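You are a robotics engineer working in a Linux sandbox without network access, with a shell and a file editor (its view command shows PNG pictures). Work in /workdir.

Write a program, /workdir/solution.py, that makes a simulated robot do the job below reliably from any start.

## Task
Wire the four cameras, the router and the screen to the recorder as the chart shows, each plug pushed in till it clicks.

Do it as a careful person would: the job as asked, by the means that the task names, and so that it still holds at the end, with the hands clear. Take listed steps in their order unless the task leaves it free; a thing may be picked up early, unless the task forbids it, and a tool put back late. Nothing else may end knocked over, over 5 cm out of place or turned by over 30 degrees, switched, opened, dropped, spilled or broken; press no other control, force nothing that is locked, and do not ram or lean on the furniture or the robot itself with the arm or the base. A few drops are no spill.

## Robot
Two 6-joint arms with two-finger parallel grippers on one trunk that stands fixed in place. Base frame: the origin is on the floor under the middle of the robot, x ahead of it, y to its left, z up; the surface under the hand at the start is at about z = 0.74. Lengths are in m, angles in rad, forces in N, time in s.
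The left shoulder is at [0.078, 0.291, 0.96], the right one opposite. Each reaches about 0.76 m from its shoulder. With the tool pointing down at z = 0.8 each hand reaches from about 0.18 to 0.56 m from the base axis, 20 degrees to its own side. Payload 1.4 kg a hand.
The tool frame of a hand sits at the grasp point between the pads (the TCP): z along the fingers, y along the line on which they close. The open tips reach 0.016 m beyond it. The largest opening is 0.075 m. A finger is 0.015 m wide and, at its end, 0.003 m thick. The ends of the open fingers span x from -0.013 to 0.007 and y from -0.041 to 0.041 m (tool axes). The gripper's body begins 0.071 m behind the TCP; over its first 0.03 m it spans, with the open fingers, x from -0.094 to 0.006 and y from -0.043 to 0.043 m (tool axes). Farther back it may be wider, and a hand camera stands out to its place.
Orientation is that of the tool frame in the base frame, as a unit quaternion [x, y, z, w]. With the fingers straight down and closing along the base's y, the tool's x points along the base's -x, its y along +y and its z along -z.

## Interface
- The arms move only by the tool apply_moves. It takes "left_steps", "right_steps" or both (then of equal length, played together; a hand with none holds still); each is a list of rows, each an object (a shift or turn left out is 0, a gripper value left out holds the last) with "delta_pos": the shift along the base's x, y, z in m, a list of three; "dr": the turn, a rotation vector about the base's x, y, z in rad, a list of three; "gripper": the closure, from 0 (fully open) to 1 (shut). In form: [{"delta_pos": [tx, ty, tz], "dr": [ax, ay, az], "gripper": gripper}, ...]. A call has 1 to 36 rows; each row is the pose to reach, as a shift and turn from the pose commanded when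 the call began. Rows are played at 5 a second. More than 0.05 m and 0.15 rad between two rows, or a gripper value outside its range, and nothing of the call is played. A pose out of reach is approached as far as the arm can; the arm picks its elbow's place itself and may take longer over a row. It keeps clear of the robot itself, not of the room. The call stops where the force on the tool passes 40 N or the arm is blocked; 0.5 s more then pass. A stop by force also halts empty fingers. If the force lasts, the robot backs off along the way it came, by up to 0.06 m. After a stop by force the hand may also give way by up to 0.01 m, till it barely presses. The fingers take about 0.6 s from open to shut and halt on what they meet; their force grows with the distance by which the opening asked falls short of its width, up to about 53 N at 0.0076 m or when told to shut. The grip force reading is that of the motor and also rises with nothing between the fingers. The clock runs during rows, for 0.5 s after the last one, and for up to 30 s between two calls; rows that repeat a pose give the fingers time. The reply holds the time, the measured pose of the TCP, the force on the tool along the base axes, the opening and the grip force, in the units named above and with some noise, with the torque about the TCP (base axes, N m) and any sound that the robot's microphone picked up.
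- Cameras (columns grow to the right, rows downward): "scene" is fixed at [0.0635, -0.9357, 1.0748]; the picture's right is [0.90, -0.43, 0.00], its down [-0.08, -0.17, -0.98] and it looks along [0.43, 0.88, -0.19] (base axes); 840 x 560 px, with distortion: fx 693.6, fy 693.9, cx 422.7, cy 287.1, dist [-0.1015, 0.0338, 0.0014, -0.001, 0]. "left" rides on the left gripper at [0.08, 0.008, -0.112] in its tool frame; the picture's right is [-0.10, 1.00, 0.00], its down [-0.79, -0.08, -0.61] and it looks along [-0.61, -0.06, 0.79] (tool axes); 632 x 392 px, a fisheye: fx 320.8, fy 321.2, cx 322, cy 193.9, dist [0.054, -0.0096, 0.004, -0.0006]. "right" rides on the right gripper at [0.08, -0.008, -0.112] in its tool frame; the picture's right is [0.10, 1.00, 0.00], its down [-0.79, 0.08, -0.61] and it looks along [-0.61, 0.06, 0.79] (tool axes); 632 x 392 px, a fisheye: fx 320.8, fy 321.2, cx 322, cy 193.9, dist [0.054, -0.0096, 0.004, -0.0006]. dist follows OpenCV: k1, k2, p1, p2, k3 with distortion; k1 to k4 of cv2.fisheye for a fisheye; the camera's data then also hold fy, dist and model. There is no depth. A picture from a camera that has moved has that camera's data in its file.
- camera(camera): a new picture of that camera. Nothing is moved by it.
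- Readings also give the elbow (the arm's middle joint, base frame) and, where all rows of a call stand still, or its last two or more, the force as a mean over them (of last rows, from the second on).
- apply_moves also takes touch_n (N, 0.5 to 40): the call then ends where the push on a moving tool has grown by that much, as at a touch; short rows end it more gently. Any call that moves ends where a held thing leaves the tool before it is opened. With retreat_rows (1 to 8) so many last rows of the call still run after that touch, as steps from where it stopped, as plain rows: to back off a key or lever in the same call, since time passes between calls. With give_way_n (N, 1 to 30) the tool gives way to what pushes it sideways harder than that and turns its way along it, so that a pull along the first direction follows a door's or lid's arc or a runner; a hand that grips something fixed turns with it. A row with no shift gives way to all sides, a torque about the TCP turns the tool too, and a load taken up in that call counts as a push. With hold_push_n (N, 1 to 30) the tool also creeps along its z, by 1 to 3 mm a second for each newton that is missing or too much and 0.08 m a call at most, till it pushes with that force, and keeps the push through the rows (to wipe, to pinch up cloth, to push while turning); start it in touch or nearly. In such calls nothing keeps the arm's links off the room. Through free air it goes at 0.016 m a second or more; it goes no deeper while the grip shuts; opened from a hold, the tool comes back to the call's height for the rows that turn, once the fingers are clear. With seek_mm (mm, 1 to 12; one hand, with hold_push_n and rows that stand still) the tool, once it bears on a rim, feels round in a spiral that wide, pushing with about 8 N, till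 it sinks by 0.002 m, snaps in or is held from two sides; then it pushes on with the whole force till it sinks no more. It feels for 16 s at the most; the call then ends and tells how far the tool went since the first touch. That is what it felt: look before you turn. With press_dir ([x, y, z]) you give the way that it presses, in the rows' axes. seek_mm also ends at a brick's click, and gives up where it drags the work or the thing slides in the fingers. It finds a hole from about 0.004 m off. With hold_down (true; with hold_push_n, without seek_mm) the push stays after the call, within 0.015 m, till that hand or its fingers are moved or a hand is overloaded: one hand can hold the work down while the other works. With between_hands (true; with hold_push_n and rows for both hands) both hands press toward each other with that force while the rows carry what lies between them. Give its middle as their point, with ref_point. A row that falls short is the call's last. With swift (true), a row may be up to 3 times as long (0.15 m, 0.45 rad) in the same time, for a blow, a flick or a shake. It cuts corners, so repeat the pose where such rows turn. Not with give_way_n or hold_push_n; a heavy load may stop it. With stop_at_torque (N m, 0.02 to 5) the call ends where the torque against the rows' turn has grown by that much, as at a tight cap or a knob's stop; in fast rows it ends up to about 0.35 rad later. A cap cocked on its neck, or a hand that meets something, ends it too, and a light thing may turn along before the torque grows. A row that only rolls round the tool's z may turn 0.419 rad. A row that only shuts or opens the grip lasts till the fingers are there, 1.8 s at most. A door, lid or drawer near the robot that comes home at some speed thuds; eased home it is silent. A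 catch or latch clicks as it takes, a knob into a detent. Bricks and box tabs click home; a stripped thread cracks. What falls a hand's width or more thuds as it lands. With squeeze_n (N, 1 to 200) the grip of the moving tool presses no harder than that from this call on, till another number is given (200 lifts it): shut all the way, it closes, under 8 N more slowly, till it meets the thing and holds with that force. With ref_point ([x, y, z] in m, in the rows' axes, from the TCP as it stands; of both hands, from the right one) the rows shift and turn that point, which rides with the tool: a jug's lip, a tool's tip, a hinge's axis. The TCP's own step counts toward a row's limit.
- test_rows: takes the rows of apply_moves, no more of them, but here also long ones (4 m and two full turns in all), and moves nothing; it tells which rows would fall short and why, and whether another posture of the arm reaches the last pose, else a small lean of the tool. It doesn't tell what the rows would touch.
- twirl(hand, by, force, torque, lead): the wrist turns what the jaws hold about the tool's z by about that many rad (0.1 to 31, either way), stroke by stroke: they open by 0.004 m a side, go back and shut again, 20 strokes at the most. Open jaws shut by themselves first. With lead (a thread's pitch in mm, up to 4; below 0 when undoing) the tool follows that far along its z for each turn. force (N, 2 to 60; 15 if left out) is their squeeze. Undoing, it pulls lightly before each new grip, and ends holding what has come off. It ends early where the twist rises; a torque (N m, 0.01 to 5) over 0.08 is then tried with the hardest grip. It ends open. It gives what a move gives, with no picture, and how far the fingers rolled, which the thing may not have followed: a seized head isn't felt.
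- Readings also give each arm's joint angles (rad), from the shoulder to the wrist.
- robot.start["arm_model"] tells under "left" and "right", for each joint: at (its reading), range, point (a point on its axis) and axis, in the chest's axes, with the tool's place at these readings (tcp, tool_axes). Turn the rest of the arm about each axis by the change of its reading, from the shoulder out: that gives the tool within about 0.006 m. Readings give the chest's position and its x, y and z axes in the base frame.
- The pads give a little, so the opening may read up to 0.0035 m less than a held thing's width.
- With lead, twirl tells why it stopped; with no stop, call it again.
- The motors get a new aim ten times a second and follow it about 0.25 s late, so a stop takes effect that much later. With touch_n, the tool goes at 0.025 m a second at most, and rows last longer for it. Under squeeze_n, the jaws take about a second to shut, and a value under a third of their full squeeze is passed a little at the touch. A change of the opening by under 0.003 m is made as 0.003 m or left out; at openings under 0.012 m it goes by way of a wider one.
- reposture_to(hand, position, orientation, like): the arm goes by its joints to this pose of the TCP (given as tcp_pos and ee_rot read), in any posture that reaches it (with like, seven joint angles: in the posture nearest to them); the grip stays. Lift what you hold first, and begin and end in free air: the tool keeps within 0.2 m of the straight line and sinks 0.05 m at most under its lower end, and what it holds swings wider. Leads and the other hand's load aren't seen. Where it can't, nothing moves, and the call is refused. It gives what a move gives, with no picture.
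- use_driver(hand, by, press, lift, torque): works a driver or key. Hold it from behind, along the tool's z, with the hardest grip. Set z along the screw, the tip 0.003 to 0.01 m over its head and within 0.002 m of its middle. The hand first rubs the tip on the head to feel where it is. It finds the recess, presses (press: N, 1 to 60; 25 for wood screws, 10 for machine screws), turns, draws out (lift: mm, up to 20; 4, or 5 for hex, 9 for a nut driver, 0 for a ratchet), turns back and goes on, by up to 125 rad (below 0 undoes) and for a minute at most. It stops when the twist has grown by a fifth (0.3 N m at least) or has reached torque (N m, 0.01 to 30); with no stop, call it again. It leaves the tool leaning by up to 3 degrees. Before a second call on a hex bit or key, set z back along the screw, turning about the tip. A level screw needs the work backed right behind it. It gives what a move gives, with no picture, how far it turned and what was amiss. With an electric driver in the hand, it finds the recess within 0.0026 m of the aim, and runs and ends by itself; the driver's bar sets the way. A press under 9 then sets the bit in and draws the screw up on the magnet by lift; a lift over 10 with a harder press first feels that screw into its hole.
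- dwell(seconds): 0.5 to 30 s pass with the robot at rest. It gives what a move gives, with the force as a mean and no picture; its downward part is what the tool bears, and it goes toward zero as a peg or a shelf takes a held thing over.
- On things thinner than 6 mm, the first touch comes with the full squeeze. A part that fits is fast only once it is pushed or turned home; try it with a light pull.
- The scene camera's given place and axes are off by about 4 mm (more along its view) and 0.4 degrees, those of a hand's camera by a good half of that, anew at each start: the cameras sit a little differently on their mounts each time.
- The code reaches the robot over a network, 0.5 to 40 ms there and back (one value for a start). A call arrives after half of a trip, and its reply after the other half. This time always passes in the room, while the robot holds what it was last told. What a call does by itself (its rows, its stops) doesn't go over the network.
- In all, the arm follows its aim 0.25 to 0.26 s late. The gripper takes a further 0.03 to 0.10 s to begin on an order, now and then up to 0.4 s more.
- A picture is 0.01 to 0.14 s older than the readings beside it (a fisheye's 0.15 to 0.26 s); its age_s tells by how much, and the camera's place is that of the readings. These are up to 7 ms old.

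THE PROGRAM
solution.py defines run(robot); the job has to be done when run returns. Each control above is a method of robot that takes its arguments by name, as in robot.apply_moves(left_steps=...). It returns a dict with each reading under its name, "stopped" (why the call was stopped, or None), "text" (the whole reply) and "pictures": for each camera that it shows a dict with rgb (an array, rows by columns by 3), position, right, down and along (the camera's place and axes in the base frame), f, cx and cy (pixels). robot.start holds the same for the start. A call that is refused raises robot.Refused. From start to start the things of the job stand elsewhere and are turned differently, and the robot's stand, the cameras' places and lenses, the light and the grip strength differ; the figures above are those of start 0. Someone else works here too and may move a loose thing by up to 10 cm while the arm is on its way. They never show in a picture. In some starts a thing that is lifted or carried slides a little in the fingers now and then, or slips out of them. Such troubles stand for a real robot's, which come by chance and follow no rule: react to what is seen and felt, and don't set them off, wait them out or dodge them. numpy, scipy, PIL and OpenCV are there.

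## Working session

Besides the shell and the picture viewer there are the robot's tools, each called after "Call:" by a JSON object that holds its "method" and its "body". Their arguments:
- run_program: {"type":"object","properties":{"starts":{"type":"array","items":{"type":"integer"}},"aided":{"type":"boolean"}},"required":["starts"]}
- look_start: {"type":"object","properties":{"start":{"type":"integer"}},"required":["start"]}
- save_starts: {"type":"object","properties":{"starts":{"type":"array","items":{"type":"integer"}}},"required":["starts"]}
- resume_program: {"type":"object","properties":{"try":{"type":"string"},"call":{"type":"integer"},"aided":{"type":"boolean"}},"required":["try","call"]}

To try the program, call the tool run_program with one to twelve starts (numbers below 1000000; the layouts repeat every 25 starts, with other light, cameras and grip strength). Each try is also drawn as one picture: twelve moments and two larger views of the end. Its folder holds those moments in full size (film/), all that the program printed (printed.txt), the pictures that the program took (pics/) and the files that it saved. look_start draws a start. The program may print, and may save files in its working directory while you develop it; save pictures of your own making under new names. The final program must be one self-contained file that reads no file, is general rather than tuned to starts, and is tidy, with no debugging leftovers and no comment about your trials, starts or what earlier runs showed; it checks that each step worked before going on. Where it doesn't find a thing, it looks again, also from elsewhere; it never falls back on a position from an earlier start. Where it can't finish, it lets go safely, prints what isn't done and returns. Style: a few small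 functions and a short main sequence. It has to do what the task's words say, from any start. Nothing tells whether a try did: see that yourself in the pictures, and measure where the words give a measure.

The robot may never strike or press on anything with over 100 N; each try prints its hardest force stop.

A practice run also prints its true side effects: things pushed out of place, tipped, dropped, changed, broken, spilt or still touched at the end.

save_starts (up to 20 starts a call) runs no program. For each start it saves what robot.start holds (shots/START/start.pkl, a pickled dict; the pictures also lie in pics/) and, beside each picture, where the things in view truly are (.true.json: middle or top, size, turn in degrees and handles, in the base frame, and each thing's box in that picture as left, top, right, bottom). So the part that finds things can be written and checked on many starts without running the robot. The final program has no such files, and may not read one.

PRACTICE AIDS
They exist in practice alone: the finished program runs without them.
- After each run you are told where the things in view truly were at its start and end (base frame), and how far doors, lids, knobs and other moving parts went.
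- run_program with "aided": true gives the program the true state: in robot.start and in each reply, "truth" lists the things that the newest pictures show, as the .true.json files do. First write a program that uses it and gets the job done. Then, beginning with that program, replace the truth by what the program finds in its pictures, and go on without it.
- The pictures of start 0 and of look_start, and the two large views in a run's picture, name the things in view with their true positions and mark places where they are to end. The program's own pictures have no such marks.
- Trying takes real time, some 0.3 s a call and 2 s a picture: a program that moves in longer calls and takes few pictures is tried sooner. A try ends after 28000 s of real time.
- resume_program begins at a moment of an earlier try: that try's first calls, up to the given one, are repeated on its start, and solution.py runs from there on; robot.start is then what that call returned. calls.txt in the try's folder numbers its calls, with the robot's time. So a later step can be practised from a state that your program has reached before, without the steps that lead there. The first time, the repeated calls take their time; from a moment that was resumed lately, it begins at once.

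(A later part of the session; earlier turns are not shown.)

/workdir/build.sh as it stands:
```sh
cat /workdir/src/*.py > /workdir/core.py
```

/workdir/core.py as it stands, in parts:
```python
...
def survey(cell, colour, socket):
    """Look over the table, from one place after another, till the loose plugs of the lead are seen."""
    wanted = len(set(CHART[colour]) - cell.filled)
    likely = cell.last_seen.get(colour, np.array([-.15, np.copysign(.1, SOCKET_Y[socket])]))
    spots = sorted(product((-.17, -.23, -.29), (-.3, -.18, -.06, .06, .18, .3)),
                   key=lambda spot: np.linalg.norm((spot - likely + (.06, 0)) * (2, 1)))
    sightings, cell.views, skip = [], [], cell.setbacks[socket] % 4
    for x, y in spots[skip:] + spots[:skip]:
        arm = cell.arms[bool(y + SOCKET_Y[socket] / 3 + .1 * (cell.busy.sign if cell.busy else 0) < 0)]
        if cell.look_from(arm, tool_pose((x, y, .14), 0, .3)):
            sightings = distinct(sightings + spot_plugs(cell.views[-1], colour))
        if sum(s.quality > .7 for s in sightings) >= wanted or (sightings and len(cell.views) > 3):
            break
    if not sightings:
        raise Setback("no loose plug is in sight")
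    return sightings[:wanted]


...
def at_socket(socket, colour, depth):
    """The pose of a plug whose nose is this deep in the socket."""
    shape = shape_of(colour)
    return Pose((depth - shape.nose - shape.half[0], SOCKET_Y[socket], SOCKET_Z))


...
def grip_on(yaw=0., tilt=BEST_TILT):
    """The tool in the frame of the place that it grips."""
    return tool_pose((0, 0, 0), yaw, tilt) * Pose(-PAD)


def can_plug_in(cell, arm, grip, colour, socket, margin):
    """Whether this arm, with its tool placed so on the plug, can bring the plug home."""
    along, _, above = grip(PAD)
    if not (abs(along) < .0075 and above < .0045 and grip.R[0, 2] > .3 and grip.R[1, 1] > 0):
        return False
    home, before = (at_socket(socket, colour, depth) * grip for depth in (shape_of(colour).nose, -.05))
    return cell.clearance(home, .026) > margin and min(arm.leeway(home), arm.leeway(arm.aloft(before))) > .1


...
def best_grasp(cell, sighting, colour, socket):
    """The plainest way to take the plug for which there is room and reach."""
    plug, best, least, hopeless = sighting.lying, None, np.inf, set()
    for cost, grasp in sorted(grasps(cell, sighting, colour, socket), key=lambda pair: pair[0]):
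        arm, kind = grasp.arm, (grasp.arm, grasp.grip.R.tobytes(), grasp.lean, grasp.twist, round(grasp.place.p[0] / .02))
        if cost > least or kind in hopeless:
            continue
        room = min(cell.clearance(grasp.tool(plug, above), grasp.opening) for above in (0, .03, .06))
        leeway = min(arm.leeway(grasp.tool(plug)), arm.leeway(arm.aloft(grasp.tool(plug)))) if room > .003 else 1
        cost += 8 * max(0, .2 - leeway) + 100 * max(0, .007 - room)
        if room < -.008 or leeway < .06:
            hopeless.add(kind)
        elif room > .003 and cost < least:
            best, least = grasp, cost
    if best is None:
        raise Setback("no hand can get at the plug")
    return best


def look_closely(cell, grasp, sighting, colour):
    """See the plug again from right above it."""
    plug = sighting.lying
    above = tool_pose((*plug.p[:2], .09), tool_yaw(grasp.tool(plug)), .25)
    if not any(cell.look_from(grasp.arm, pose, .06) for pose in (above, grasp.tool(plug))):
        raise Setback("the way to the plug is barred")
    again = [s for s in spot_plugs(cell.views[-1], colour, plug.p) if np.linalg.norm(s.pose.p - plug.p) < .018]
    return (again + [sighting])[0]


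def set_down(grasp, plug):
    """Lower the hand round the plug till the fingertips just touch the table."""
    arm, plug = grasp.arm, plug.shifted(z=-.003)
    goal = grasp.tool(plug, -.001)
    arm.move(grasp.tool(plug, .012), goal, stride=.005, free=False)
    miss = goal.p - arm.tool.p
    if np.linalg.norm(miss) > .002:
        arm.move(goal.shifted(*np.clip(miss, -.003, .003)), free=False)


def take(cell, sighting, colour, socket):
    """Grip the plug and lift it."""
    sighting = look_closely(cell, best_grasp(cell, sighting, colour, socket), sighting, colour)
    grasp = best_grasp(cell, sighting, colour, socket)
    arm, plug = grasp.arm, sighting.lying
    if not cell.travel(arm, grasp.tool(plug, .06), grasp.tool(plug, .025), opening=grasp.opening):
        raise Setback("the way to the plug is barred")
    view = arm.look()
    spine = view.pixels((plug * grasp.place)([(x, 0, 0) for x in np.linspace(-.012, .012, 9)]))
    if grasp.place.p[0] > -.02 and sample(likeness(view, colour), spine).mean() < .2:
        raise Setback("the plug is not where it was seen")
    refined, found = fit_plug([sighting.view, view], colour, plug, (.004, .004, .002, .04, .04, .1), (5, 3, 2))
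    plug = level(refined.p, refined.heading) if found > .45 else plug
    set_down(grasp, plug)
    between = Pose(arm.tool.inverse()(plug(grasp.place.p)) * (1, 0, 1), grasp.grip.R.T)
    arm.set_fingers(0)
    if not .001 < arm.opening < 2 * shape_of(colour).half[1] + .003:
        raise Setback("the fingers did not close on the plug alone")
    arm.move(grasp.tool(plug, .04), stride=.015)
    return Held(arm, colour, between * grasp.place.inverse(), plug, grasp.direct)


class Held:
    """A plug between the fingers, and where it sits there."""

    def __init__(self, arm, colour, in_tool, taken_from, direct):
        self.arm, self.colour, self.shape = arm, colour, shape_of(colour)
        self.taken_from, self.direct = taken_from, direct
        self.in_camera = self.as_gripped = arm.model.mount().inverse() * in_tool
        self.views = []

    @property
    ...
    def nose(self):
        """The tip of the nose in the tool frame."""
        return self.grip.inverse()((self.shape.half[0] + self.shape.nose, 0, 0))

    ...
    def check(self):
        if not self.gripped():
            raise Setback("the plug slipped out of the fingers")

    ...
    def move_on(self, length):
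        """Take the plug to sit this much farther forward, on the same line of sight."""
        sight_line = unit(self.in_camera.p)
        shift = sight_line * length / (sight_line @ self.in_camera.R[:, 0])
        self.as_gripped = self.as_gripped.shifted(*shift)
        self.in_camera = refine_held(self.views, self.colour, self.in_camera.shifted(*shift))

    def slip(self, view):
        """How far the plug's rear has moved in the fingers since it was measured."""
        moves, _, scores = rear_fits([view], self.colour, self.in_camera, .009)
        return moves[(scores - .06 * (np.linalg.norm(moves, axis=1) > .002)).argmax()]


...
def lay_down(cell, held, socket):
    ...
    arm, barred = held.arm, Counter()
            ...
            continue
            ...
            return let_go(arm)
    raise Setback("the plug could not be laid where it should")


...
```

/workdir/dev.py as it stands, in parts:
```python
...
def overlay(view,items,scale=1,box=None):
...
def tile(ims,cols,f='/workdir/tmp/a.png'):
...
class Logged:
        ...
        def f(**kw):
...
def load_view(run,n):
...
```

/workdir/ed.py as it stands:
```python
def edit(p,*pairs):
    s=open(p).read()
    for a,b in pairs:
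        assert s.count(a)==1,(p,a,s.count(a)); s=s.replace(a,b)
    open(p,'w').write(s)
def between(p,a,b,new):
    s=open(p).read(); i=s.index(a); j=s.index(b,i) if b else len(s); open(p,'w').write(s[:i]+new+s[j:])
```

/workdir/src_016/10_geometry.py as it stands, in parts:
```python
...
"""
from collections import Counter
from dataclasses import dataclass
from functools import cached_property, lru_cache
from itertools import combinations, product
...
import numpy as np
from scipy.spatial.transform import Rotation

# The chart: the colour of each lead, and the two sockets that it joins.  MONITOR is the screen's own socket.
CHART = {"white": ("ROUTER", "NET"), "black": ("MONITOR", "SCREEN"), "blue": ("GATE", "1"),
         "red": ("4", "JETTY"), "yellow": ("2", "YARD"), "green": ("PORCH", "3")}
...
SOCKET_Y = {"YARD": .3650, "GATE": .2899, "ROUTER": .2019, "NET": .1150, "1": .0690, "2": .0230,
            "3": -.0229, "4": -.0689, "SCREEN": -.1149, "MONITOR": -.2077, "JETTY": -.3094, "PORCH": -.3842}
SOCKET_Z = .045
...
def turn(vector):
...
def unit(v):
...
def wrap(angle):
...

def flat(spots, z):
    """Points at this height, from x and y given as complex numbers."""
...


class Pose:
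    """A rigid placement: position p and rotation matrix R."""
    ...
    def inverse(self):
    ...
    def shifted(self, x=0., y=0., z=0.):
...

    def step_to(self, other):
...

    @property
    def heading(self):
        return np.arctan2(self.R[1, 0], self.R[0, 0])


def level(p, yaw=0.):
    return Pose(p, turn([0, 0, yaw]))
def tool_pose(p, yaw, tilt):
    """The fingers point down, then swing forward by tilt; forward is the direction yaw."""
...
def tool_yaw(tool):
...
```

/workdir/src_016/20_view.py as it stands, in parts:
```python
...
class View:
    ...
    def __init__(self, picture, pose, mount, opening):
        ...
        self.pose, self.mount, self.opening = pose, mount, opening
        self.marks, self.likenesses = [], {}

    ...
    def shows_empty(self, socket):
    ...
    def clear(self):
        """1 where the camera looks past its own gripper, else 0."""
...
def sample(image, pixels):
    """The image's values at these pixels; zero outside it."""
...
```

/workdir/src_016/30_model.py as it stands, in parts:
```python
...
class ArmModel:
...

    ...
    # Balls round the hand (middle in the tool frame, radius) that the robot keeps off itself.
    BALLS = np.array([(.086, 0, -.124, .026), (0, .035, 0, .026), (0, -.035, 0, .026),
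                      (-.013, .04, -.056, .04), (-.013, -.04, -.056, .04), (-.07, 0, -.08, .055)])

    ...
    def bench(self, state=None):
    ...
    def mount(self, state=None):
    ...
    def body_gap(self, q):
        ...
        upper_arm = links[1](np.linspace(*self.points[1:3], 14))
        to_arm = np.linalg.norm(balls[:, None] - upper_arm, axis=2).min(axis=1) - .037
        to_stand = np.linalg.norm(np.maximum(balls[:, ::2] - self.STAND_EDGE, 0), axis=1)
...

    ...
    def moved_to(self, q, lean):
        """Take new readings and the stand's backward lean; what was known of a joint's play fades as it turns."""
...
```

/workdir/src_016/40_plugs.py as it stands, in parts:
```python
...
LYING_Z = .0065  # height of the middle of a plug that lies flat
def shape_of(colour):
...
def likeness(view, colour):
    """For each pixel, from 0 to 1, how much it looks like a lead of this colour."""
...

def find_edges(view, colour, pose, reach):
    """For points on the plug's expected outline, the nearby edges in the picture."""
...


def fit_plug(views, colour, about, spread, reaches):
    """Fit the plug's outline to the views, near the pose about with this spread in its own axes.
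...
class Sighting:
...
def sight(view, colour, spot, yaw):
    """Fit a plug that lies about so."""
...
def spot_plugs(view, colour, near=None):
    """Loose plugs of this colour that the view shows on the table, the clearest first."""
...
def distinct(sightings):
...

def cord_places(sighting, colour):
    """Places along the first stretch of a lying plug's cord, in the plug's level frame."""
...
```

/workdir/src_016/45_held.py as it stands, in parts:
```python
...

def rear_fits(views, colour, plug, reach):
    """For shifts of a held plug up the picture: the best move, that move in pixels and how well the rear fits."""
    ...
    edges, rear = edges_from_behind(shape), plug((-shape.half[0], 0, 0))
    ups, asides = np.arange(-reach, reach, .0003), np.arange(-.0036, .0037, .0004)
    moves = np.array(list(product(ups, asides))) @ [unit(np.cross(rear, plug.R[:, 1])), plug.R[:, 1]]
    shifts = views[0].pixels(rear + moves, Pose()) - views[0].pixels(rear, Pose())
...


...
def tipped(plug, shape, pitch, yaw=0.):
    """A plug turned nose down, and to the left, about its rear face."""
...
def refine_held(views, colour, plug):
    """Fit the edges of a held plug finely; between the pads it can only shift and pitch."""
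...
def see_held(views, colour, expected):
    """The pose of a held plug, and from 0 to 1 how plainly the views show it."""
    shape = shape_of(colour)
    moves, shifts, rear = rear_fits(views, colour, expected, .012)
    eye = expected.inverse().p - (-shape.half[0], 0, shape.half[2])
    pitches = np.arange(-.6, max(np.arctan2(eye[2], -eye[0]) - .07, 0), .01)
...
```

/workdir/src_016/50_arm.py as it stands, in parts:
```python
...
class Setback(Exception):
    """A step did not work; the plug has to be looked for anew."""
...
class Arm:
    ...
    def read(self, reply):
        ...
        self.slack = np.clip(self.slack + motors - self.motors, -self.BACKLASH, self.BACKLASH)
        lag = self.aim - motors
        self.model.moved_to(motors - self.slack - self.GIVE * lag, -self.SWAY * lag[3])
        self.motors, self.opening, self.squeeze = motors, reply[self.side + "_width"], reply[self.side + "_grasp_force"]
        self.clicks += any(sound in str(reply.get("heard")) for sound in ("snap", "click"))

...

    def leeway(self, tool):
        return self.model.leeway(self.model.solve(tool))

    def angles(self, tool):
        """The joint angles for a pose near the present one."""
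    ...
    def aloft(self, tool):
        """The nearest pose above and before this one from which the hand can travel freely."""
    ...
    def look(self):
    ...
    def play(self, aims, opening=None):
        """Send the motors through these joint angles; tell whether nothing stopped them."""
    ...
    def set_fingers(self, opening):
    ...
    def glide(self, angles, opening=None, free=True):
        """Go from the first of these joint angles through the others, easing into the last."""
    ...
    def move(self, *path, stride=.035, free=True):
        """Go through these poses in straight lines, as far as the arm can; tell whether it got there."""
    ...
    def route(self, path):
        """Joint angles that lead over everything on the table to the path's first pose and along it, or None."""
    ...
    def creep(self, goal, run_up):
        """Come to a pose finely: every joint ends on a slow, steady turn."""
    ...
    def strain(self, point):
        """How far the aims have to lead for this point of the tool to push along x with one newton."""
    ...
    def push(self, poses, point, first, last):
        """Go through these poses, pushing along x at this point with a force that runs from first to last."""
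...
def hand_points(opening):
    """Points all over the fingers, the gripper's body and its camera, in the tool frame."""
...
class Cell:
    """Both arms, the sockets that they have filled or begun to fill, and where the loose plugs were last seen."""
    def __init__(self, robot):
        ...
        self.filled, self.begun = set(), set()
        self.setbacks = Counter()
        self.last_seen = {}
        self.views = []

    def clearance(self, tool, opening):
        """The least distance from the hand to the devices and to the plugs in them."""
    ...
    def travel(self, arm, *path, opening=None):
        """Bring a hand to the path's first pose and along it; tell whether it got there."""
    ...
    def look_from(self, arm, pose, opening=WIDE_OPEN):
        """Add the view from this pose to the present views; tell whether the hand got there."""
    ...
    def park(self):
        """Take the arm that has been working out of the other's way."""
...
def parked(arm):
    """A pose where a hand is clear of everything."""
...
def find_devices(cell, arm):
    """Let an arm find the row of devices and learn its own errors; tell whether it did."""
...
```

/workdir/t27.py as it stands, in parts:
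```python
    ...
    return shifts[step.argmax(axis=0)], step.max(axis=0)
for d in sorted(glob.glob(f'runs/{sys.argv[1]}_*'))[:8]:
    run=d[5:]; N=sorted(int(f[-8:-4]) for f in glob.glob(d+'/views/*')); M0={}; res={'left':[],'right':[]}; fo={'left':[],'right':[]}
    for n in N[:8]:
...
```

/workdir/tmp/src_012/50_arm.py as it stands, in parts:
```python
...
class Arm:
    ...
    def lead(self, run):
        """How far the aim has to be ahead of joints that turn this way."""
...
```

```bash
cd /workdir && cat > tmp/e1.py <<'E'
import sys; sys.path.insert(0,'/workdir')
from ed import *
edit('src/10_geometry.py',
("from collections import Counter\nfrom dataclasses import dataclass\n","from collections import Counter\nfrom dataclasses import dataclass, replace\n"),
("from scipy.spatial.transform import Rotation\n","from scipy.ndimage import maximum_filter1d\nfrom scipy.spatial import cKDTree\nfrom scipy.spatial.transform import Rotation\n"),
("def flat(spots, z):","def excess(value, limit):\n    return np.maximum(0, value - limit)\n\n\ndef flat(spots, z):"),
("""    @property
    def heading(self):""","""    @property
    def spot(self):
        return complex(*self.p[:2])

    @property
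    def heading(self):"""))
edit('src/20_view.py',("self.marks, self.likenesses = [], {}","self.marks, self.likenesses, self.leads = [], {}, {}"))
edit('src/30_model.py',
("""[(.086, 0, -.124, .026), (0, .035, 0, .026), (0, -.035, 0, .026),
                      (-.013, .04, -.056, .04), (-.013, -.04, -.056, .04), (-.07, 0, -.08, .055)]""",
"""[(.086, 0, -.124, .028), (0, .016, 0, .026), (0, -.016, 0, .026),
                      (-.013, .021, -.056, .04), (-.013, -.021, -.056, .04), (-.07, 0, -.08, .06)]"""),
(".min(axis=1) - .037",".min(axis=1) - .048"))
edit('src/40_plugs.py',
("def find_edges(view",'''def lead_mask(view, colour):
    """1 where a pixel belongs to a long stretch of this colour, rather than to a glint or a speck of shadow."""
    if colour not in view.leads:
        mask = (likeness(view, colour) * view.clear > .4).astype(np.uint8)
        _, labels, boxes, _ = cv2.connectedComponentsWithStats(mask)
        view.leads[colour] = (mask * (np.hypot(*boxes[:, 2:4].T) > 35)[labels]).astype(np.float32)
    return view.leads[colour]


def covered(views, colours, points, unseen=.5):
    """For each point, whether a lead of these colours lies there in the newest view that shows it."""
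    result = np.full(np.shape(points)[:-1], unseen)
    for view in views:
        pixels = view.pixels(points)
        shown = (sample(view.clear, pixels) > .5) & (np.linalg.norm(points - view.pose.p, axis=-1) < .45)
        result = np.where(shown, np.max([sample(lead_mask(view, colour), pixels) for colour in colours], axis=0), result)
    return result


def find_edges(view'''))
between('src/40_plugs.py','def cord_places(',None,'''def cord_places(views, colour, plug):
    """Places along a lying plug's cord, in the plug's frame, each with its distance along the cord."""
    at, heading, bends = -.026, 0., np.linspace(-.5, .5, 21)
    for length in np.arange(.038, .24, .012):
        rays = at - np.outer(np.exp(1j * (heading + bends)), np.linspace(.003, .024, 8))
        like = covered(views, [colour], plug(flat(rays, -.003)), 0.).mean(axis=1)
        if like.max() < .3:
            return
        heading += np.average(bends, weights=np.exp(15 * like - 3 * abs(bends)))
        at -= .012 * np.exp(1j * heading)
        yield level(flat(at, -.003), heading), length

''')
edit('src/45_held.py',
("def rear_fits(views, colour, plug, reach):","def rear_fits(views, colour, plug, reach, asides):"),
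("    ups, asides = np.arange(-reach, reach, .0003), np.arange(-.0036, .0037, .0004)\n","    ups = np.arange(-reach, reach, .0003)\n"),
("    moves, shifts, rear = rear_fits(views, colour, expected, .012)\n","    moves, shifts, rear = rear_fits(views, colour, expected, .012, np.arange(-.0036, .0037, .0004))\n    rear = rear * (rear >= maximum_filter1d(rear, 7))\n"))
edit('src/50_arm.py',
("""        lag = self.aim - motors
        self.model.moved_to(motors - self.slack - self.GIVE * lag, -self.SWAY * lag[3])
        self.motors, self.opening, self.squeeze = motors, reply[self.side + "_width"], reply[self.side + "_grasp_force"]
""","""        self.motors, self.lag, self.clock = motors, self.aim - motors, reply["t"]
        self.model.moved_to(motors - self.slack - self.GIVE * self.lag, -self.SWAY * self.lag[3])
        self.opening, self.squeeze = reply[self.side + "_width"], reply[self.side + "_grasp_force"]
"""),
("""    def leeway(self, tool):
""","""    @property
    def shoulder(self):
        return (self.model.bench().inverse() * Pose(self.model.points[0])).spot

    def leeway(self, tool):
"""),
("        self.setbacks = Counter()\n",""),
("""    def clearance(self""","""    def behind(self, x):
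        \"\"\"The x in the bench frame of what is this far ahead of the robot's middle.\"\"\"
        return x - self.arms[0].model.bench().p[0]

    def clearance(self"""))
E
python3 tmp/e1.py && sed -i 's/def behind(self, x)/def from_base(self, x)/' src/50_arm.py
cat > src/60_pick.py <<'E'
# ---------------------------------------------------------------- finding a plug

@dataclass
class Job:
    """A socket, the colour of the lead that belongs in it, and how the attempts at it have gone."""
    colour: str
    socket: str
    attempts: int = 0
    laid: bool = False     # whether its plug has been laid down to be taken anew
    failed_part: str = ""  # the part, body or cord, that the last attempt gripped in vain

    @property
    def shape(self):
        return shape_of(self.colour)

    @property
    def other_colours(self):
        return set(CHART) - {self.colour}

    def plug_at(self, depth):
        """The pose of a plug whose nose is this deep in the socket."""
        return Pose((depth - self.shape.nose - self.shape.half[0], SOCKET_Y[self.socket], SOCKET_Z))

    def whims(self):
        """Numbers that spread more widely with each attempt, to -1 and 1, so that other ways get their turn."""
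        chance, spread = np.random.default_rng(self.attempts), np.clip(.25 * (self.attempts - 1), 0, 1)
        while True:
            yield chance.uniform(-spread, spread)


def table_spots(cell):
    return (np.arange(cell.from_base(.19), -.02, .003) + 1j * np.arange(-.48, .48, .003)[:, None])


def cord_end(cell, job):
    """Where the lead's cord runs farthest back over the table, as the sighting of a plug that may hide beyond."""
    spots = table_spots(cell)
    spots = spots[covered(cell.views, [job.colour], flat(spots, .003), 0.) > .5]
    if not len(spots):
        raise Setback("the lead is not in sight")
    end = spots[(spots * np.exp(1.5j * next(job.whims()))).real.argmin()]
    heading = np.angle(end - spots[abs(abs(spots - end) - .025).argmin()])
    return Sighting(level(flat(end + .026 * np.exp(1j * heading), LYING_Z), heading), 0., cell.views[-1])


def survey(cell, job):
    """Look over the table, from one place after another, till the loose plugs of the lead are seen."""
    wanted, goal = len(set(CHART[job.colour]) - cell.filled - cell.begun), SOCKET_Y[job.socket]
    likely = cell.last_seen.get(job.colour, complex(-.15, np.copysign(.1, goal)))
    spots = sorted(product((-.17, -.24, -.31), (-.32, -.19, -.06, .06, .19, .32)),
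                   key=lambda spot: np.hypot(2 * (spot[0] + .06 - likely.real), spot[1] - likely.imag))
    sightings, cell.views = [], []
    for (x, y), whim in zip(spots, job.whims()):
        arm = cell.arms[bool(y + goal / 3 + .1 * (cell.busy.sign if cell.busy else 0) < 0)]
        farther = excess(cell.from_base(.3), x)
        if cell.look_from(arm, tool_pose((x + farther, y, .14), .4 * whim, max(.3 - 4 * farther, -.2))):
            sightings = distinct(sightings + spot_plugs(cell.views[-1], job.colour))
        if sum(s.quality > .7 for s in sightings) >= wanted or (sightings and len(cell.views) > 3 + job.attempts):
            break
    return sightings[:wanted]


def find_plug(cell, job):
    """Of the lead's loose plugs, the one that was laid ready or else reaches the socket without looping the lead."""
    sightings = survey(cell, job)
    if not sightings and not any(view.shows_empty(job.socket) for view in cell.views) and job.attempts % 2:
        cell.begun.add(job.socket)
        raise Setback("the plug may be standing in its socket")
    if not sightings:
        return cord_end(cell, job)
    if job.laid:
        return min(sightings, key=lambda s: abs(s.pose.spot - cell.last_seen[job.colour]))
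    forward = sum(s.pose.R[:, 0] for s in sightings)
    from_right = sorted(sightings, key=lambda s: np.cross(forward, s.pose.p)[2])
    return from_right[-1] if job.socket == max(CHART[job.colour], key=SOCKET_Y.get) else from_right[0]


# ---------------------------------------------------------------- taking a plug

PAD = np.array([0, 0, .012])  # the spot between the fingertips that holds a plug's middle
TILTS = (.76, .68, .58, .45, .25, 0, -.3)


@lru_cache(None)
def grip_on(yaw=0., tilt=TILTS[0]):
    """The tool in the frame of the place that it grips."""
    return tool_pose((0, 0, 0), yaw, tilt) * Pose(-PAD)


def can_plug_in(cell, arm, grip, job, margin):
    """Whether this arm, with its tool placed so on the plug, can bring the plug home."""
    along, _, above = grip(PAD)
    if not (abs(along) < .0075 and above < .0045 and .3 < grip.R[0, 2] < .785 and grip.R[1, 1] > 0):
        return False
    home, before = (job.plug_at(depth) * grip for depth in (job.shape.nose, -.05))
    return cell.clearance(home, .026) > margin and min(arm.leeway(home), arm.leeway(arm.aloft(before))) > .1


def arm_for(cell, job):
    """The arm that reaches the socket; of two, the one that is at work."""
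    return max(cell.arms, key=lambda arm: (can_plug_in(cell, arm, grip_on(), job, 0), arm is cell.busy))


@dataclass
class Grasp:
    arm: Arm
    opening: float
    yaw: float = 0.
    tilt: float = TILTS[0]
    place: Pose = Pose()  # where the fingers shut, in the plug's frame
    behind: float = 0.    # how far along the cord that is; zero on the plug's body
    direct: bool = False  # whether the plug can go from this grasp into its socket
    lean: float = 0.      # roll and yaw of the hand against the lying plug, to keep off the devices;
    twist: float = 0.     # the plug comes round to the fingers as they shut

    @property
    def grip(self):
        return grip_on(self.yaw, self.tilt)

    @property
    def part(self):
        return "cord" if self.behind else "body"

    def tool(self, plug, above=0., ahead=0.):
        """The tool at the lying plug, or this far back along its way in and forward along the lead."""
        leaning = plug * self.place * level((ahead, 0, 0), self.twist) * Pose(R=turn([self.lean, 0, 0]))
        tool, up = leaning * self.grip, leaning.R[:, 2]
        sunk = max(0, -tool(hand_points(round(self.opening, 3)))[:, 2].min())
        return tool.shifted(*(above + sunk / up[2]) * up)


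def hazard(cell, job, place, width, opening):
    """How much lies where the fingertips would come down, and of other leads that they would catch between them."""
    along, across = np.linspace(-.008, .008, 9), np.arange(width / 2 + .004, opening / 2 + .006, .0015)
    beside = place([(x, side * y, .0035 - place.p[2]) for x in along for y in across for side in (-1, 1)])
    between = place([(x, y, .4 * width) for x in 1.4 * along for y in (-width / 3, 0, width / 3)])
    return .08 * covered(cell.views, CHART, beside).sum() \
        + min(9, 50 * covered(cell.views, job.other_colours, between).mean())


def places_to_grip(cell, job, sighting):
    """Cost, opening, place and distance behind the plug for grips on its body, and on its cord to pull it clear."""
    body = 2 * job.shape.half[1]
    places = [(2 + 15 * length, place, length, .007, .022)
              for place, length in cord_places(cell.views, job.colour, sighting.lying)]
    if sighting.quality:
        places += [((along / .008) ** 2 + 40 * (.018 - gap), Pose((along, 0, 0)), 0, body, body + gap)
                   for along in (0, -.004, .004, -.009, .009) for gap in (.018, .012, .008)]
    return [(cost + hazard(cell, job, sighting.lying * place, width, opening), opening, place, length)
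            for cost, place, length, width, opening in places]


def grasps(cell, job, sighting):
    """Ways to take the plug, with their costs."""
    whims = job.whims()
    twists = dict(body=(0, -.15, .15, -.3, .3), cord=(0, -.5, .5))
    stances = {part: [(4 * abs(lean) + 2 * abs(twist) + .5 * next(whims), lean, twist)
                      for lean, twist in product((0, -.15, .15, -.35, .35), twists[part])] for part in twists}
    for cost, opening, place, length in places_to_grip(cell, job, sighting):
        cost += next(whims)
        for arm, yaw, tilt in product(cell.arms, (0, np.pi), TILTS):
            plain = Grasp(arm, opening, yaw, tilt, place, length)
            plain.direct = can_plug_in(cell, arm, place * plain.grip, job, .004)
            effort = 2 * abs(tilt - .7) if plain.direct else 5 + 2 * abs(tilt - .25) + yaw / 4
            effort += 10 * (plain.part == job.failed_part) + .3 * (arm is not cell.busy)
            for awkward, lean, twist in stances[plain.part]:
                yield cost + effort + awkward, replace(plain, opening=opening + .01 * abs(twist), lean=lean, twist=twist)


def best_grasp(cell, job, sighting):
    """The plainest way to take the plug for which there is room and reach."""
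    plug, best, least, hopeless = sighting.lying, None, np.inf, set()
    for cost, grasp in sorted(grasps(cell, job, sighting), key=lambda pair: pair[0]):
        arm = grasp.arm
        kind = arm, grasp.yaw, grasp.tilt, grasp.lean, grasp.twist, round(grasp.behind / .03)
        if cost > least or kind in hopeless:
            continue
        room = min(cell.clearance(grasp.tool(plug, above), grasp.opening) for above in (0, .03, .06))
        leeway = arm.leeway_above(grasp.tool(plug)) if room > .003 else 1
        cost += 8 * excess(.2, leeway) + 100 * excess(.007, room)
        if room < -.008 or leeway < .06:
            hopeless.add(kind)
        elif room > .003 and cost < least:
            best, least = grasp, cost
    if best is None:
        raise Setback("no hand can get at the plug")
    return best


def look_closely(cell, job, sighting):
    """See the plug again from right above it."""
    grasp, plug = best_grasp(cell, job, sighting), sighting.lying
    above = tool_pose((*(plug * grasp.place).p[:2], .09), tool_yaw(grasp.tool(plug)), .25)
    if not any(cell.look_from(grasp.arm, pose, .06) for pose in (above, grasp.tool(plug))):
        raise Setback("the way to the plug is barred")
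    again = [s for s in spot_plugs(cell.views[-1], job.colour, plug.p) if abs(s.pose.spot - plug.spot) < .018]
    return (again + [sighting])[0]


def look_last(arm, job, sighting):
    """From just above the plug, see that it is still there; returns its pose, tipped if its cord lifts its rear."""
    view, plug = arm.look(), sighting.lying
    spine = view.pixels(plug([(x, 0, 0) for x in np.linspace(-.012, .012, 9)]))
    if sample(likeness(view, job.colour), spine).mean() < .2:
        raise Setback("the plug is not where it was seen")
    fit, found = fit_plug([sighting.view, view], job.colour, plug, (.004, .004, .002, .04, .1, .1), (5, 3, 2))
    pitch = np.clip(-fit.R[2, 0] - .05, 0, .12)
    return level(fit.p, fit.heading) * Pose(R=turn([0, pitch, 0])) if found > .45 else plug


def set_down(grasp, plug):
    """Lower the hand round the plug till the fingertips just touch the table."""
    arm, plug = grasp.arm, plug.shifted(z=-.003)
    goal = grasp.tool(plug, -.001)
    arm.move(grasp.tool(plug, .012), goal, stride=.005, free=False)
    miss = goal.p - arm.tool.p
    if np.linalg.norm(miss) > .002:
        arm.move(goal.shifted(*np.clip(miss, -.003, .003)), free=False)


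def take(cell, job, sighting):
    """Grip the plug and lift it; by its cord, it is first drawn back from under what lies on it."""
    sighting = look_closely(cell, job, sighting)
    grasp, plug = best_grasp(cell, job, sighting), sighting.lying
    arm, job.failed_part, cell.last_seen[job.colour] = grasp.arm, grasp.part, plug.spot
    if not cell.travel(arm, grasp.tool(plug, .06), grasp.tool(plug, .025), opening=grasp.opening):
        raise Setback("the way to the plug is barred")
    if grasp.part == "body":
        plug = look_last(arm, job, sighting)
    set_down(grasp, plug)
    between = Pose(arm.tool.inverse()(plug(grasp.place.p)) * (1, 0, 1), grasp.grip.R.T)
    arm.set_fingers(0)
    if not .001 < arm.opening < (2 * job.shape.half[1] + .003 if grasp.part == "body" else .009):
        raise Setback("the fingers did not close on the lead alone")
    drawn = [grasp.tool(plug, above, -.05) for above in (.012, .04)]
    if grasp.part == "body" or min(cell.clearance(tool, .01) for tool in drawn) < .005:
        drawn = [grasp.tool(plug, .04)]
    arm.move(*drawn, stride=.015)
    return Held(job, grasp, plug, between * grasp.place.inverse())


class Held:
    """A plug between the fingers, and where it sits there."""

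    def __init__(self, job, grasp, taken_from, in_tool):
        self.job, self.grasp, self.taken_from = job, grasp, taken_from
        self.arm, self.shape, self.views = grasp.arm, job.shape, []
        self.in_camera = self.as_gripped = self.arm.model.mount().inverse() * in_tool

    @property
    def grip(self):
        return (self.arm.model.mount() * self.in_camera).inverse()

    @property
    def nose(self):
        """The tip of the nose in the tool frame."""
        return self.grip.inverse()((self.shape.half[0] + self.shape.nose, 0, 0))

    @property
    def nose_error(self):
        """Where the tip of the nose is, from the middle of the socket's mouth."""
        return self.arm.tool(self.nose) - (0, SOCKET_Y[self.job.socket], SOCKET_Z)

    @property
    def depth(self):
        return self.nose_error[0]

    def tool_at(self, depth, aside=0., up=0.):
        """The tool's pose that puts the nose so before or into the socket."""
        return self.job.plug_at(depth).shifted(0, aside, up) * self.grip

    def gripped(self):
        return self.arm.squeeze > 15 and .0095 < self.arm.opening < 2 * self.shape.half[1] + .003

    def check(self):
        if not self.gripped():
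            raise Setback("the plug slipped out of the fingers")

    def on_edge(self):
        return self.gripped() and self.arm.opening < 2 * self.shape.half[2] + .0005

    def measure(self):
        """See where the plug sits in the fingers; tell whether it was seen well."""
        plug, plainness = see_held(self.views, self.job.colour, self.as_gripped)
        self.in_camera = plug
        return plainness > .35 and self.as_gripped.step_to(plug)[4] > -.25

    def move_on(self, length):
        """Take the plug to sit this much farther forward, on the same line of sight."""
        sight_line = unit(self.in_camera.p)
        shift = sight_line * length / (sight_line @ self.in_camera.R[:, 0])
        self.as_gripped = self.as_gripped.shifted(*shift)
        self.in_camera = refine_held(self.views, self.job.colour, self.in_camera.shifted(*shift))

    def slip(self, view):
        """How far the plug's rear has moved in the fingers since it was measured."""
        moves, _, scores = rear_fits([view], self.job.colour, self.in_camera, .009, [0])
        return moves[(scores - .06 * (np.linalg.norm(moves, axis=1) > .002)).argmax()]


# ---------------------------------------------------------------- carrying a plug and laying it down

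def carry(cell, held, *path):
    """Travel with a plug in short legs, and back again if a cord draws taut; tell whether it got there."""
    arm = held.arm
    angles = arm.route(path) or []
    for first in range(0, len(angles) - 1, 3):
        if not arm.glide(angles[first:first + 4]):
            return False
        if abs(arm.lag).max() > min(.13 + .02 * held.job.attempts, .3):
            cell.travel(arm, held.grasp.tool(held.taken_from, .01))
            raise Setback("a cord holds the plug back")
    return bool(angles)


def elbow_room(cell, job, spots):
    """How far these spots are from other leads, from the cords that hang out of sockets and from the unseen."""
    table = table_spots(cell)
    taken = table[covered(cell.views, job.other_colours, flat(table, .003)) > .4]
    hanging = [complex(x, SOCKET_Y[name]) for name in cell.filled for x in np.arange(-.11, 0, .005)]
    return cKDTree(flat(np.r_[taken, hanging, 0j], 0)).query(flat(spots, 0))[0]


def places_to_lay(cell, held):
    """Poses for a plug, best first: in the open, toward its socket, and handy for the arm that takes it next."""
    job, was, taker = held.job, held.taken_from, arm_for(cell, held.job)
    grid = np.meshgrid(np.arange(-.25, -.075, .012), np.arange(-.35, .351, .0125), np.arange(-3, 3.1, .3))
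    x, y, yaw = (values.ravel() for values in grid)
    spot = x + 1j * y
    room = elbow_room(cell, job, spot[:, None] + np.outer(np.exp(1j * yaw), (-.03, -.015, 0, .015))).min(axis=1)
    cost = 150 * excess(.04, room) + 20 * excess(.05, abs(spot - was.spot))
    cost += 5 * abs(spot - complex(-.14, SOCKET_Y[job.socket] + .1 * next(job.whims())))
    cost += .6 * abs(wrap(yaw - was.heading)) + 3 * excess(abs(wrap(yaw - np.angle(spot - taker.shoulder))), .5)
    cost += 40 * excess(cell.from_base(.35), x)
    for arm in {taker, held.arm}:
        cost += 60 * excess(abs(spot - arm.shoulder), .44)
    for socket in cell.filled & set(CHART[job.colour]):
        anchor = complex(-.04, SOCKET_Y[socket])
        cost += 80 * excess(abs(spot - anchor), max(abs(was.spot - anchor), .25 if held.grasp.behind else .36))
    return (level((x[k], y[k], LYING_Z + .002), yaw[k]) for k in np.argsort(cost))


def way_down(cell, held):
    """Poses of the tool that lay the plug in a good place; one that was gripped on edge is rolled flat."""
    arm, grasp, barred = held.arm, held.grasp, Counter()
    roll = held.on_edge() * (-1.) ** held.job.attempts
    for plug, lean in product(places_to_lay(cell, held), (roll, -roll) if roll else (0,)):
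        barred[plug.heading, lean] += 1
        if barred[plug.heading, lean] > 20 and barred[plug.heading, lean] % 15:
            continue
        laying = Grasp(arm, .03, grasp.yaw, min(grasp.tilt, .58), Pose((-grasp.behind, 0, 0)), lean=lean)
        way = [laying.tool(plug, 0, ahead).shifted(z=z)
               for ahead, z in ((.04 if grasp.behind else -.03, .025), (0, .015), (0, 0))]
        if all(cell.clearance(tool, .03) > .01 and arm.leeway_above(tool) > .1 for tool in way[::2]) and arm.route(way):
            return way
    raise Setback("there is no place to lay the plug")


def let_go(arm):
    arm.set_fingers(arm.opening + .012)
    arm.move(arm.tool.shifted(z=.035), stride=.012)


def lay_down(cell, held):
    """Lay the plug down where it can be taken better, after a look at that place."""
    arm = held.arm
    carry(cell, held, arm.aloft(way_down(cell, held)[0]))
    cell.views.append(arm.look())
    *way, end = way_down(cell, held)
    if not (carry(cell, held, *way) and arm.move(end, stride=.006, free=False)):
        raise Setback("the plug could not be laid where it should")
    let_go(arm)
    cell.last_seen[held.job.colour] = end.spot + held.grasp.behind * np.exp(1j * (tool_yaw(end) - held.grasp.yaw))
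    held.job.laid = True

E
cat > src/70_insert.py <<'E'
# ---------------------------------------------------------------- plugging in

def inspect(cell, held):
    """See the plug against two patches of the table; tell whether it sits well in the fingers."""
    arm, held.views = held.arm, []
    (x, y, _), yaw = arm.tool.p, tool_yaw(arm.tool)
    for z, tilt, swing in ((.085, .3, 0), (.1, .4, .25)):
        heading = yaw - np.copysign(swing, yaw)
        pose = tool_pose((min(x, -.05 - .12 * np.cos(heading)), y, z), heading, tilt)
        if not carry(cell, held, arm.aloft(pose)):
            carry(cell, held, arm.aloft(Pose(pose.p, arm.tool.R)))
        held.check()
        held.views.append(arm.look())
    return not held.on_edge() and held.measure() and can_plug_in(cell, arm, held.grip, held.job, -.001)


def feed(held, offset, depth, force):
    """Bring the nose straight forward to this depth, or lightly against what it meets on the way."""
    arm, error = held.arm, held.nose_error
    goals = [arm.tool.shifted(*(x, *offset) - error) for x in np.linspace(error[0], depth, 10)[1:]]
    aims = [arm.aim + arm.angles(goal) - arm.model.q for goal in goals]
    arm.play(aims + [aims[-1] + share * force * arm.strain(held.nose) for share in (.5, 1, 1)])
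    held.check()


def feel_front(held, aside):
    """Touch the device beside the socket, to learn how far the nose stands out; tell whether it was felt."""
    feed(held, (aside, 0), .008, 2)
    held.arm.look()
    depth = held.depth
    held.move_on(-depth)
    return abs(depth) < .01


def line_up(held, offset):
    """Bring the nose to just before the socket's mouth; tell whether the plug still sits as it did."""
    for _ in range(4):
        held.arm.creep(held.tool_at(-.004, *offset), (-.016, 0, 0))
        held.check()
        if np.linalg.norm(held.slip(held.arm.look())) > .0013:
            return False
        if all(abs(held.nose_error[1:] - offset) < (.0006, .001)):
            break
    return True


def enter(held, offset):
    """Feed the nose in; if too high, it slides down the front into the socket.  Tell whether it may be in."""
    feed(held, offset, .01, 2)
    depth, _, height = held.nose_error
    return depth > .001 and -.004 < height < .006


def square_up(held):
    """With the nose in the socket, take the plug to lie on the line from its rear face to the socket's middle."""
    held.check()
    held.in_camera = held.in_camera.shifted(*held.slip(held.arm.look()))
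    pitch = held.nose_error[2] / (2 * held.shape.half[0] + held.shape.nose)
    held.in_camera = tipped(held.in_camera, held.shape, .7 * pitch)
    return abs(pitch) < .15


def rocked(held, plug, angle):
    """Poses of the tool that rock the plug once about its nose, up and down and a little from side to side."""
    nose = Pose((held.shape.half[0] + held.shape.nose, 0, 0))
    phases = np.linspace(0, 2 * np.pi, 11 if angle else 5)[1:]
    turns = [Pose(R=turn([0, angle * np.sin(phase), angle / 2 * np.sin(2 * phase)])) for phase in phases]
    return [plug * nose * rock * nose.inverse() * held.grip for rock in turns]


def press_home(held):
    """Push ever harder till the plug clicks or goes no deeper; tell whether it is home."""
    arm, clicks, force = held.arm, held.arm.clicks, 2
    pushes = (6, 0), (10, 0), (13, 0), (16, 0), (16, .03), (19, .03), (22, .04), (24, .02)
    for harder, rock in pushes:
        if arm.clicks > clicks or not square_up(held):
            break
        force = harder * arm.push(rocked(held, held.job.plug_at(held.depth + .002), rock), held.nose, force, harder)
        if not force or (force >= 10 and held.depth < .001):
            break
    arm.push([arm.tool] * 5, held.nose, force, 0)
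    return held.depth > .005 if arm.clicks > clicks else force == pushes[-1][0] and held.depth > held.shape.nose - .003


def draw_out(held):
    """Draw the nose straight back from the socket."""
    for force in (0, -4):
        depths = np.linspace(max(held.depth, -.014), -.014, 6)
        held.arm.push([held.tool_at(depth) for depth in depths], held.nose, 0, force)
        if held.depth < -.003:
            break
    held.arm.push([held.arm.tool] * 3, held.nose, 0, 0)
    held.check()
    if held.depth > -.003:
        raise Setback("the plug sticks in the socket")


def leave_home(cell, held):
    """Let go of a plug that is home, and see that it stays."""
    let_go(held.arm)
    cell.begun.discard(held.job.socket)
    if held.arm.look().shows_empty(held.job.socket):
        raise Setback("the plug came out again")
    cell.filled.add(held.job.socket)


def plug_in(cell, held):
    """Carry the plug to its socket, push it home and let go; tell whether that was done."""
    socket = held.job.socket
    aside = -np.copysign(.009, SOCKET_Y[socket])
    for offset in ((0, .001), (0, .0025), (0, -.0005)):
        if not inspect(cell, held):
            return False
        if not carry(cell, held, held.tool_at(-.028, aside), held.tool_at(-.012, aside)):
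            continue
        held.arm.look()
        if feel_front(held, aside) and line_up(held, offset):
            cell.begun.add(socket)
            if enter(held, offset) and press_home(held):
                leave_home(cell, held)
                return True
        draw_out(held)
        cell.begun.discard(socket)
    return False


def press_again(cell, job):
    """Grip a plug that stands in its socket and push it home; if it will not go, lay it down to start afresh."""
    grasp = Grasp(arm_for(cell, job), .034)
    arm, plug = grasp.arm, job.plug_at(job.shape.nose - .001)
    if not cell.travel(arm, grasp.tool(plug, .025), opening=grasp.opening):
        raise Setback("the way to the socket is barred")
    arm.look()
    arm.creep(grasp.tool(plug, -.001), (0, 0, .01))
    in_tool = Pose(arm.tool.inverse()(plug.p) * (1, 0, 1), grasp.grip.R.T)
    arm.set_fingers(0)
    held = Held(job, grasp, plug.shifted(-.1, 0, -.035), in_tool)
    if not held.gripped():
        cell.begun.discard(job.socket)
        raise Setback("no plug stands in the socket")
    if press_home(held):
        return leave_home(cell, held)
    draw_out(held)
    cell.begun.discard(job.socket)
    lay_down(cell, held)

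E
cat > src/80_main.py <<'E'
# ---------------------------------------------------------------- the job

PATIENCE = 5000  # seconds after which no more attempts are begun


def release(cell):
    """After a setback, lower and let go whatever is between the fingers."""
    arm = cell.busy
    if arm and arm.squeeze > 15:
        low = Pose((*arm.tool.p[:2], .04), arm.tool.R)
        if arm.opening > .001 and arm.tool.p[2] > .07 and cell.clearance(low, .03) > .005:
            arm.move(low, stride=.015)
        let_go(arm)


def attempt(cell, job):
    """Plug a loose end of the lead in, or at least lay it where it can be taken better."""
    held = take(cell, job, find_plug(cell, job))
    if not (held.grasp.direct and held.gripped() and plug_in(cell, held)):
        lay_down(cell, held)
    job.failed_part = ""


def connect(cell, job):
    """Work at a socket for a few attempts; tell whether its plug is home without a lead having been moved."""
    undisturbed = True
    for _ in range(7):
        if job.socket in cell.filled or max(arm.clock for arm in cell.arms) > PATIENCE:
            break
        try:
            if job.socket in cell.begun:
                press_again(cell, job)
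            else:
                undisturbed = False
                attempt(cell, job)
        except Setback as setback:
            print(f"{job.colour} lead to {job.socket}: {setback}")
            release(cell)
        job.attempts += 1
    return undisturbed and job.socket in cell.filled


def jobs_in_order(cell):
    """Plugs right under the sockets come first; then the leads from the farthest on, before loops sweep over them."""
    nearest = {}
    for colour in CHART:
        spots = [s.pose.spot for s in distinct([s for view in cell.views for s in spot_plugs(view, colour)])[:2]]
        nearest[colour] = max((spot.real for spot in spots), default=-.25)
        if spots:
            cell.last_seen[colour] = spots[0]
    jobs = [Job(colour, socket) for colour in sorted(CHART, key=nearest.get) for socket in CHART[colour]]
    return sorted(jobs, key=lambda job: nearest[job.colour] < -.075 or job.socket != CHART[job.colour][0])


def seen_home(views, job):
    """Whether the views plainly show the plug fully in its socket."""
    home = job.plug_at(job.shape.nose)
    near = [view for view in views if len(view.marks) > 3 and abs(view.pose.p[1] - home.p[1]) < .2]
    if not near:
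        return False
    plug, found = fit_plug(near, job.colour, home, (.003, .0005, .0005, .02, .02, .02), (3, 2, 2))
    return found > .4 and home.p[0] - plug.p[0] < .001


def check_seats(cell, jobs):
    """Look along the row of devices; a plug that is not seen to be fully in has to be pressed again."""
    cell.views = []
    for y in (.39, .28, .17, .06, -.06, -.17, -.28, -.39):
        cell.look_from(cell.arms[y < 0], tool_pose((-.13, y, .13), 0, .5))
    doubtful = {job.socket for job in jobs if job.socket in cell.filled and not seen_home(cell.views, job)}
    cell.filled -= doubtful
    cell.begun |= doubtful


def run(robot):
    cell = Cell(robot)
    for arm in cell.arms:
        arm.move(parked(arm))
    if all(find_devices(cell, arm) for arm in cell.arms):
        jobs = jobs_in_order(cell)
        for rounds_left in reversed(range(8)):
            if all([connect(cell, job) for job in jobs]) or not rounds_left:
                break
            check_seats(cell, jobs)
        cell.park()
    for socket in sorted(set(SOCKET_Y) - cell.filled):
        print(f"not done: no plug is home in {socket}")
E
python3 - <<'E'
from ed import *
edit('src/50_arm.py',("""    def angles(self, tool):""","""    def leeway_above(self, tool):
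        \"\"\"The lesser leeway of this pose and of the one aloft over it.\"\"\"
        leeway = self.leeway(tool)
        return min(leeway, self.leeway(self.aloft(tool))) if leeway > 0 else leeway

    def angles(self, tool):"""))
E
cat build.sh; sh build.sh; grep -h "] order" runs/016*/out.txt; grep -h "spot " runs/016_start20/out.txt | head -20; cat t16.py
```

```text
cat /workdir/src/*.py > /workdir/core.py
[  20   41.6] order ['black', 'white', 'yellow', 'red', 'blue', 'green']
[  20   42.2] order ['white', 'black', 'red', 'yellow', 'green', 'blue']
[  20   42.6] order ['black', 'white', 'red', 'yellow', 'blue', 'green']
[  20   43.4] order ['white', 'black', 'yellow', 'red', 'blue', 'green']
[  20   43.0] order ['yellow', 'black', 'white', 'red', 'green', 'blue']
[  20   42.0] order ['white', 'black', 'yellow', 'red', 'green', 'blue']
[  20   43.0] order ['black', 'white', 'yellow', 'red', 'green', 'blue']
[  20   42.2] order ['white', 'black', 'red', 'yellow', 'green', 'blue']
[  20   43.7] order ['white', 'black', 'yellow', 'red', 'green', 'blue']
[  20   42.3] order ['black', 'white', 'red', 'yellow', 'green', 'blue']
[  20   42.9] order ['red', 'black', 'white', 'yellow', 'green', 'blue']
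[  20   43.4] order ['white', 'black', 'yellow', 'red', 'blue', 'green']
[  20   43.0] spot white marks 16 ['[-70.9  52.2   6.2] -84 q0.96', '[-35.   59.3   6.4] -79 q0.96']
[  20   43.0] spot white marks 16 ['[-35.   59.9   6.5] -81 q0.92', '[-70.8  53.1   6.4] -86 q0.84']
[  20   43.0] spot white marks 11 ['[-34.9  59.6   6.4] -79 q0.95', '[-71.2  53.    6.3] -86 q0.94']
[  20   43.0] spot white marks 15 ['[-35.2  61.5   6.5] -83 q0.85', '[-71.4  54.9   6.4] -88 q0.83', '[-325.5   58.3    6.5] -89 q0.58']
[  20   43.0] spot white marks 18 ['[-70.7  54.2   6.3] -89 q0.86']
[  20   43.0] spot white marks 9 []
[  20   43.0] spot black marks 16 ['[ -33.9 -120.8    6.4] 80 q0.86', '[ -73.  -112.7    6.4] 79 q0.78']
[  20   43.0] spot black marks 16 ['[ -33.5 -121.     6.4] 79 q0.85', '[ -72.8 -112.5    6.4] 79 q0.82']
[  20   43.0] spot black marks 11 []
[  20   43.0] spot black marks 15 ['[ -73.  -112.1    6.3] 79 q0.95', '[ -33.7 -120.5    6.3] 78 q0.93']
[  20   43.0] spot black marks 18 ['[ -72.6 -112.2    6.4] 79 q0.91', '[ -33.7 -120.6    6.5] 78 q0.79']
[  20   43.0] spot black marks 9 ['[ -72.4 -112.2    6.4] 79 q0.92', '[ -33.5 -120.5    6.5] 78 q0.89']
[  20   43.0] spot blue marks 16 []
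[  20   43.0] spot blue marks 16 []
[  20   43.0] spot blue marks 11 []
[  20   43.0] spot blue marks 15 ['[-289.2   59.2    6.4] -83 q0.64', '[-249.1   63.4    6.6] -84 q0.62']
[  20   43.0] spot blue marks 18 ['[-248.5   64.3    6.5] -84 q0.67']
[  20   43.0] spot blue marks 9 []
[  20   43.0] spot red marks 16 ['[-129.8   72.1    6.4] -92 q0.81']
[  20   43.0] spot red marks 16 ['[-129.7   72.8    6.3] -91 q0.93', '[-165.8   78.6    6.3] -101 q0.90']
from dev import *
from dbg import rows
cell=pickle.load(open('runs/014_start4/state_16.pkl','rb'))[0]; cell.views=[]; cell.setbacks=Counter()
v=load_view('014_start4',243); ims=[]
for c in ('red','yellow','blue','green'):
  for so in CHART[c]:
   for sb in (0,2):
    cell.setbacks[so]=sb
    S=spot_plugs(v,c); s=plug_for(so,c,S); t=time.time(); g=best_grasp(cell,s,c,so)
    print(c,so,show(s.pose),g.arm.side,show(g.place),'tilt %.2f'%np.arcsin(g.grip.R[0,2]),g.grip.R[1,1]<0,g.lean,g.twist,'%.3f'%g.opening,g.direct,'%.1fs'%(time.time()-t),len(g.arm.route([g.tool(s.lying,.06),g.tool(s.lying,.025)])))
cell.views=[v]; t=time.time(); h=Held(g.arm,'green',g.grip.inverse(),s.lying,False); print(show(next(places_to_lay(cell,h,g.arm))),time.time()-t)
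for n in (243,224):
  v=load_view('014_start4',n); im=v.rgb[:,:,::-1].copy()
  for c in CHART:
    for s in spot_plugs(v,c):
        for p in cord_places(s,c): cv2.line(im,*map(tuple,v.pixels((s.lying*p)([(0,-.006,0),(0,.006,0)])).round().astype(int)),(255,0,255))
  ims.append(im[::-1,::-1].copy())
rows(ims,500)
```

```bash
cd /workdir && python3 - <<'E'
from ed import *
edit('src/60_pick.py',("        if not arm.glide(angles[first:first + 4]):","        if not arm.glide(angles[first:first + 4], free=first + 4 >= len(angles)):"))
between('src/80_main.py','def jobs_in_order','def seen_home','''def jobs_in_order(cell):
    """One end of the two leads under the sockets comes first; then the leads from the farthest on.

    A plugged lead loops back over the table, and would bury the plugs behind it.
    """
    for colour in CHART:
        places = [s.pose.p[:2] for view in cell.views for s in spot_plugs(view, colour) if s.quality > .62]
        cell.last_seen[colour] = complex(*np.median(places or [(-.25, 0)], axis=0))
    leads = sorted(CHART, key=lambda colour: cell.last_seen[colour].real)
    jobs = [Job(colour, socket) for colour in leads for socket in CHART[colour]]
    return jobs[-4::2] + jobs[:-4] + jobs[-3::2]


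''')
edit('src/60_pick.py',("""    likely = cell.last_seen.get(job.colour, complex(-.15, np.copysign(.1, goal)))
""","""    likely = cell.last_seen[job.colour]
"""))
E
sh build.sh; cat > t28.py <<'E'
from dev import *
import glob,re,dbg
out=[]
class C: pass
for d in sorted(glob.glob(f'runs/{sys.argv[1]}_*')):
    run=d[5:]; N=sorted(int(f[-8:-4]) for f in glob.glob(d+'/views/*')); g=None
    for l in open(d+'/out.txt'):
        if '=====' in l: col=re.findall(r"'(\w+)'",l)[0]
        if '] grasp' in l: g=l
        if '] shut' in l and g:
            n=int(g[1:5]); v=load_view(run,max(k for k in N if k<=n)); x,y,h=map(float,re.findall(r'at \[ *(\S+) +(\S+)\] (\S+)',g)[0]); g=None
            P=level((x/1000,y/1000,LYING_Z),np.radians(h)); C.views=[v]; job=Job(col,CHART[col][0]); w=2*job.shape.half[1]
            hz=hazard(C,job,P,w,w+.018)
            v.rgb=v.rgb.copy(); m=np.max([lead_mask(v,c) for c in job.other_colours],axis=0)>.5
            e=m&~(cv2.erode(m.astype(np.uint8),np.ones((3,3)))>0); v.rgb[e]=(0,255,255)
            for p,L in cord_places([v],col,P): cv2.circle(v.rgb,tuple(v.pixels((P*p).p).round().astype(int)),1,(255,0,255))
            im=overlay(v,[],1,(P((-.015,0,0)),(150,150))); cv2.putText(im,'%s:%d %.1f'%(run[9:],n,hz),(2,12),0,.45,(0,0,255)); out.append((hz,im))
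out.sort(key=lambda o:-o[0]); print(len(out),[round(float(o[0]),1) for o in out[::5]])
tile([o[1] for o in out[:60]],10)
E
python3 t28.py 016
```

```text
238 [14.2, 12.2, 11.6, 10.1, 9.0, 9.0, 8.5, 6.4, 5.8, 5.2, 4.1, 3.5, 3.1, 2.7, 2.4, 2.1, 2.0, 1.8, 1.3, 1.0, 0.7, 0.5, 0.4, 0.2, 0.0, 0.0, 0.0, 0.0, 0.0, 0.0, 0.0, 0.0, 0.0, 0.0, 0.0, 0.0, 0.0, 0.0, 0.0, 0.0, 0.0, 0.0, 0.0, 0.0, 0.0, 0.0, 0.0, 0.0]
```

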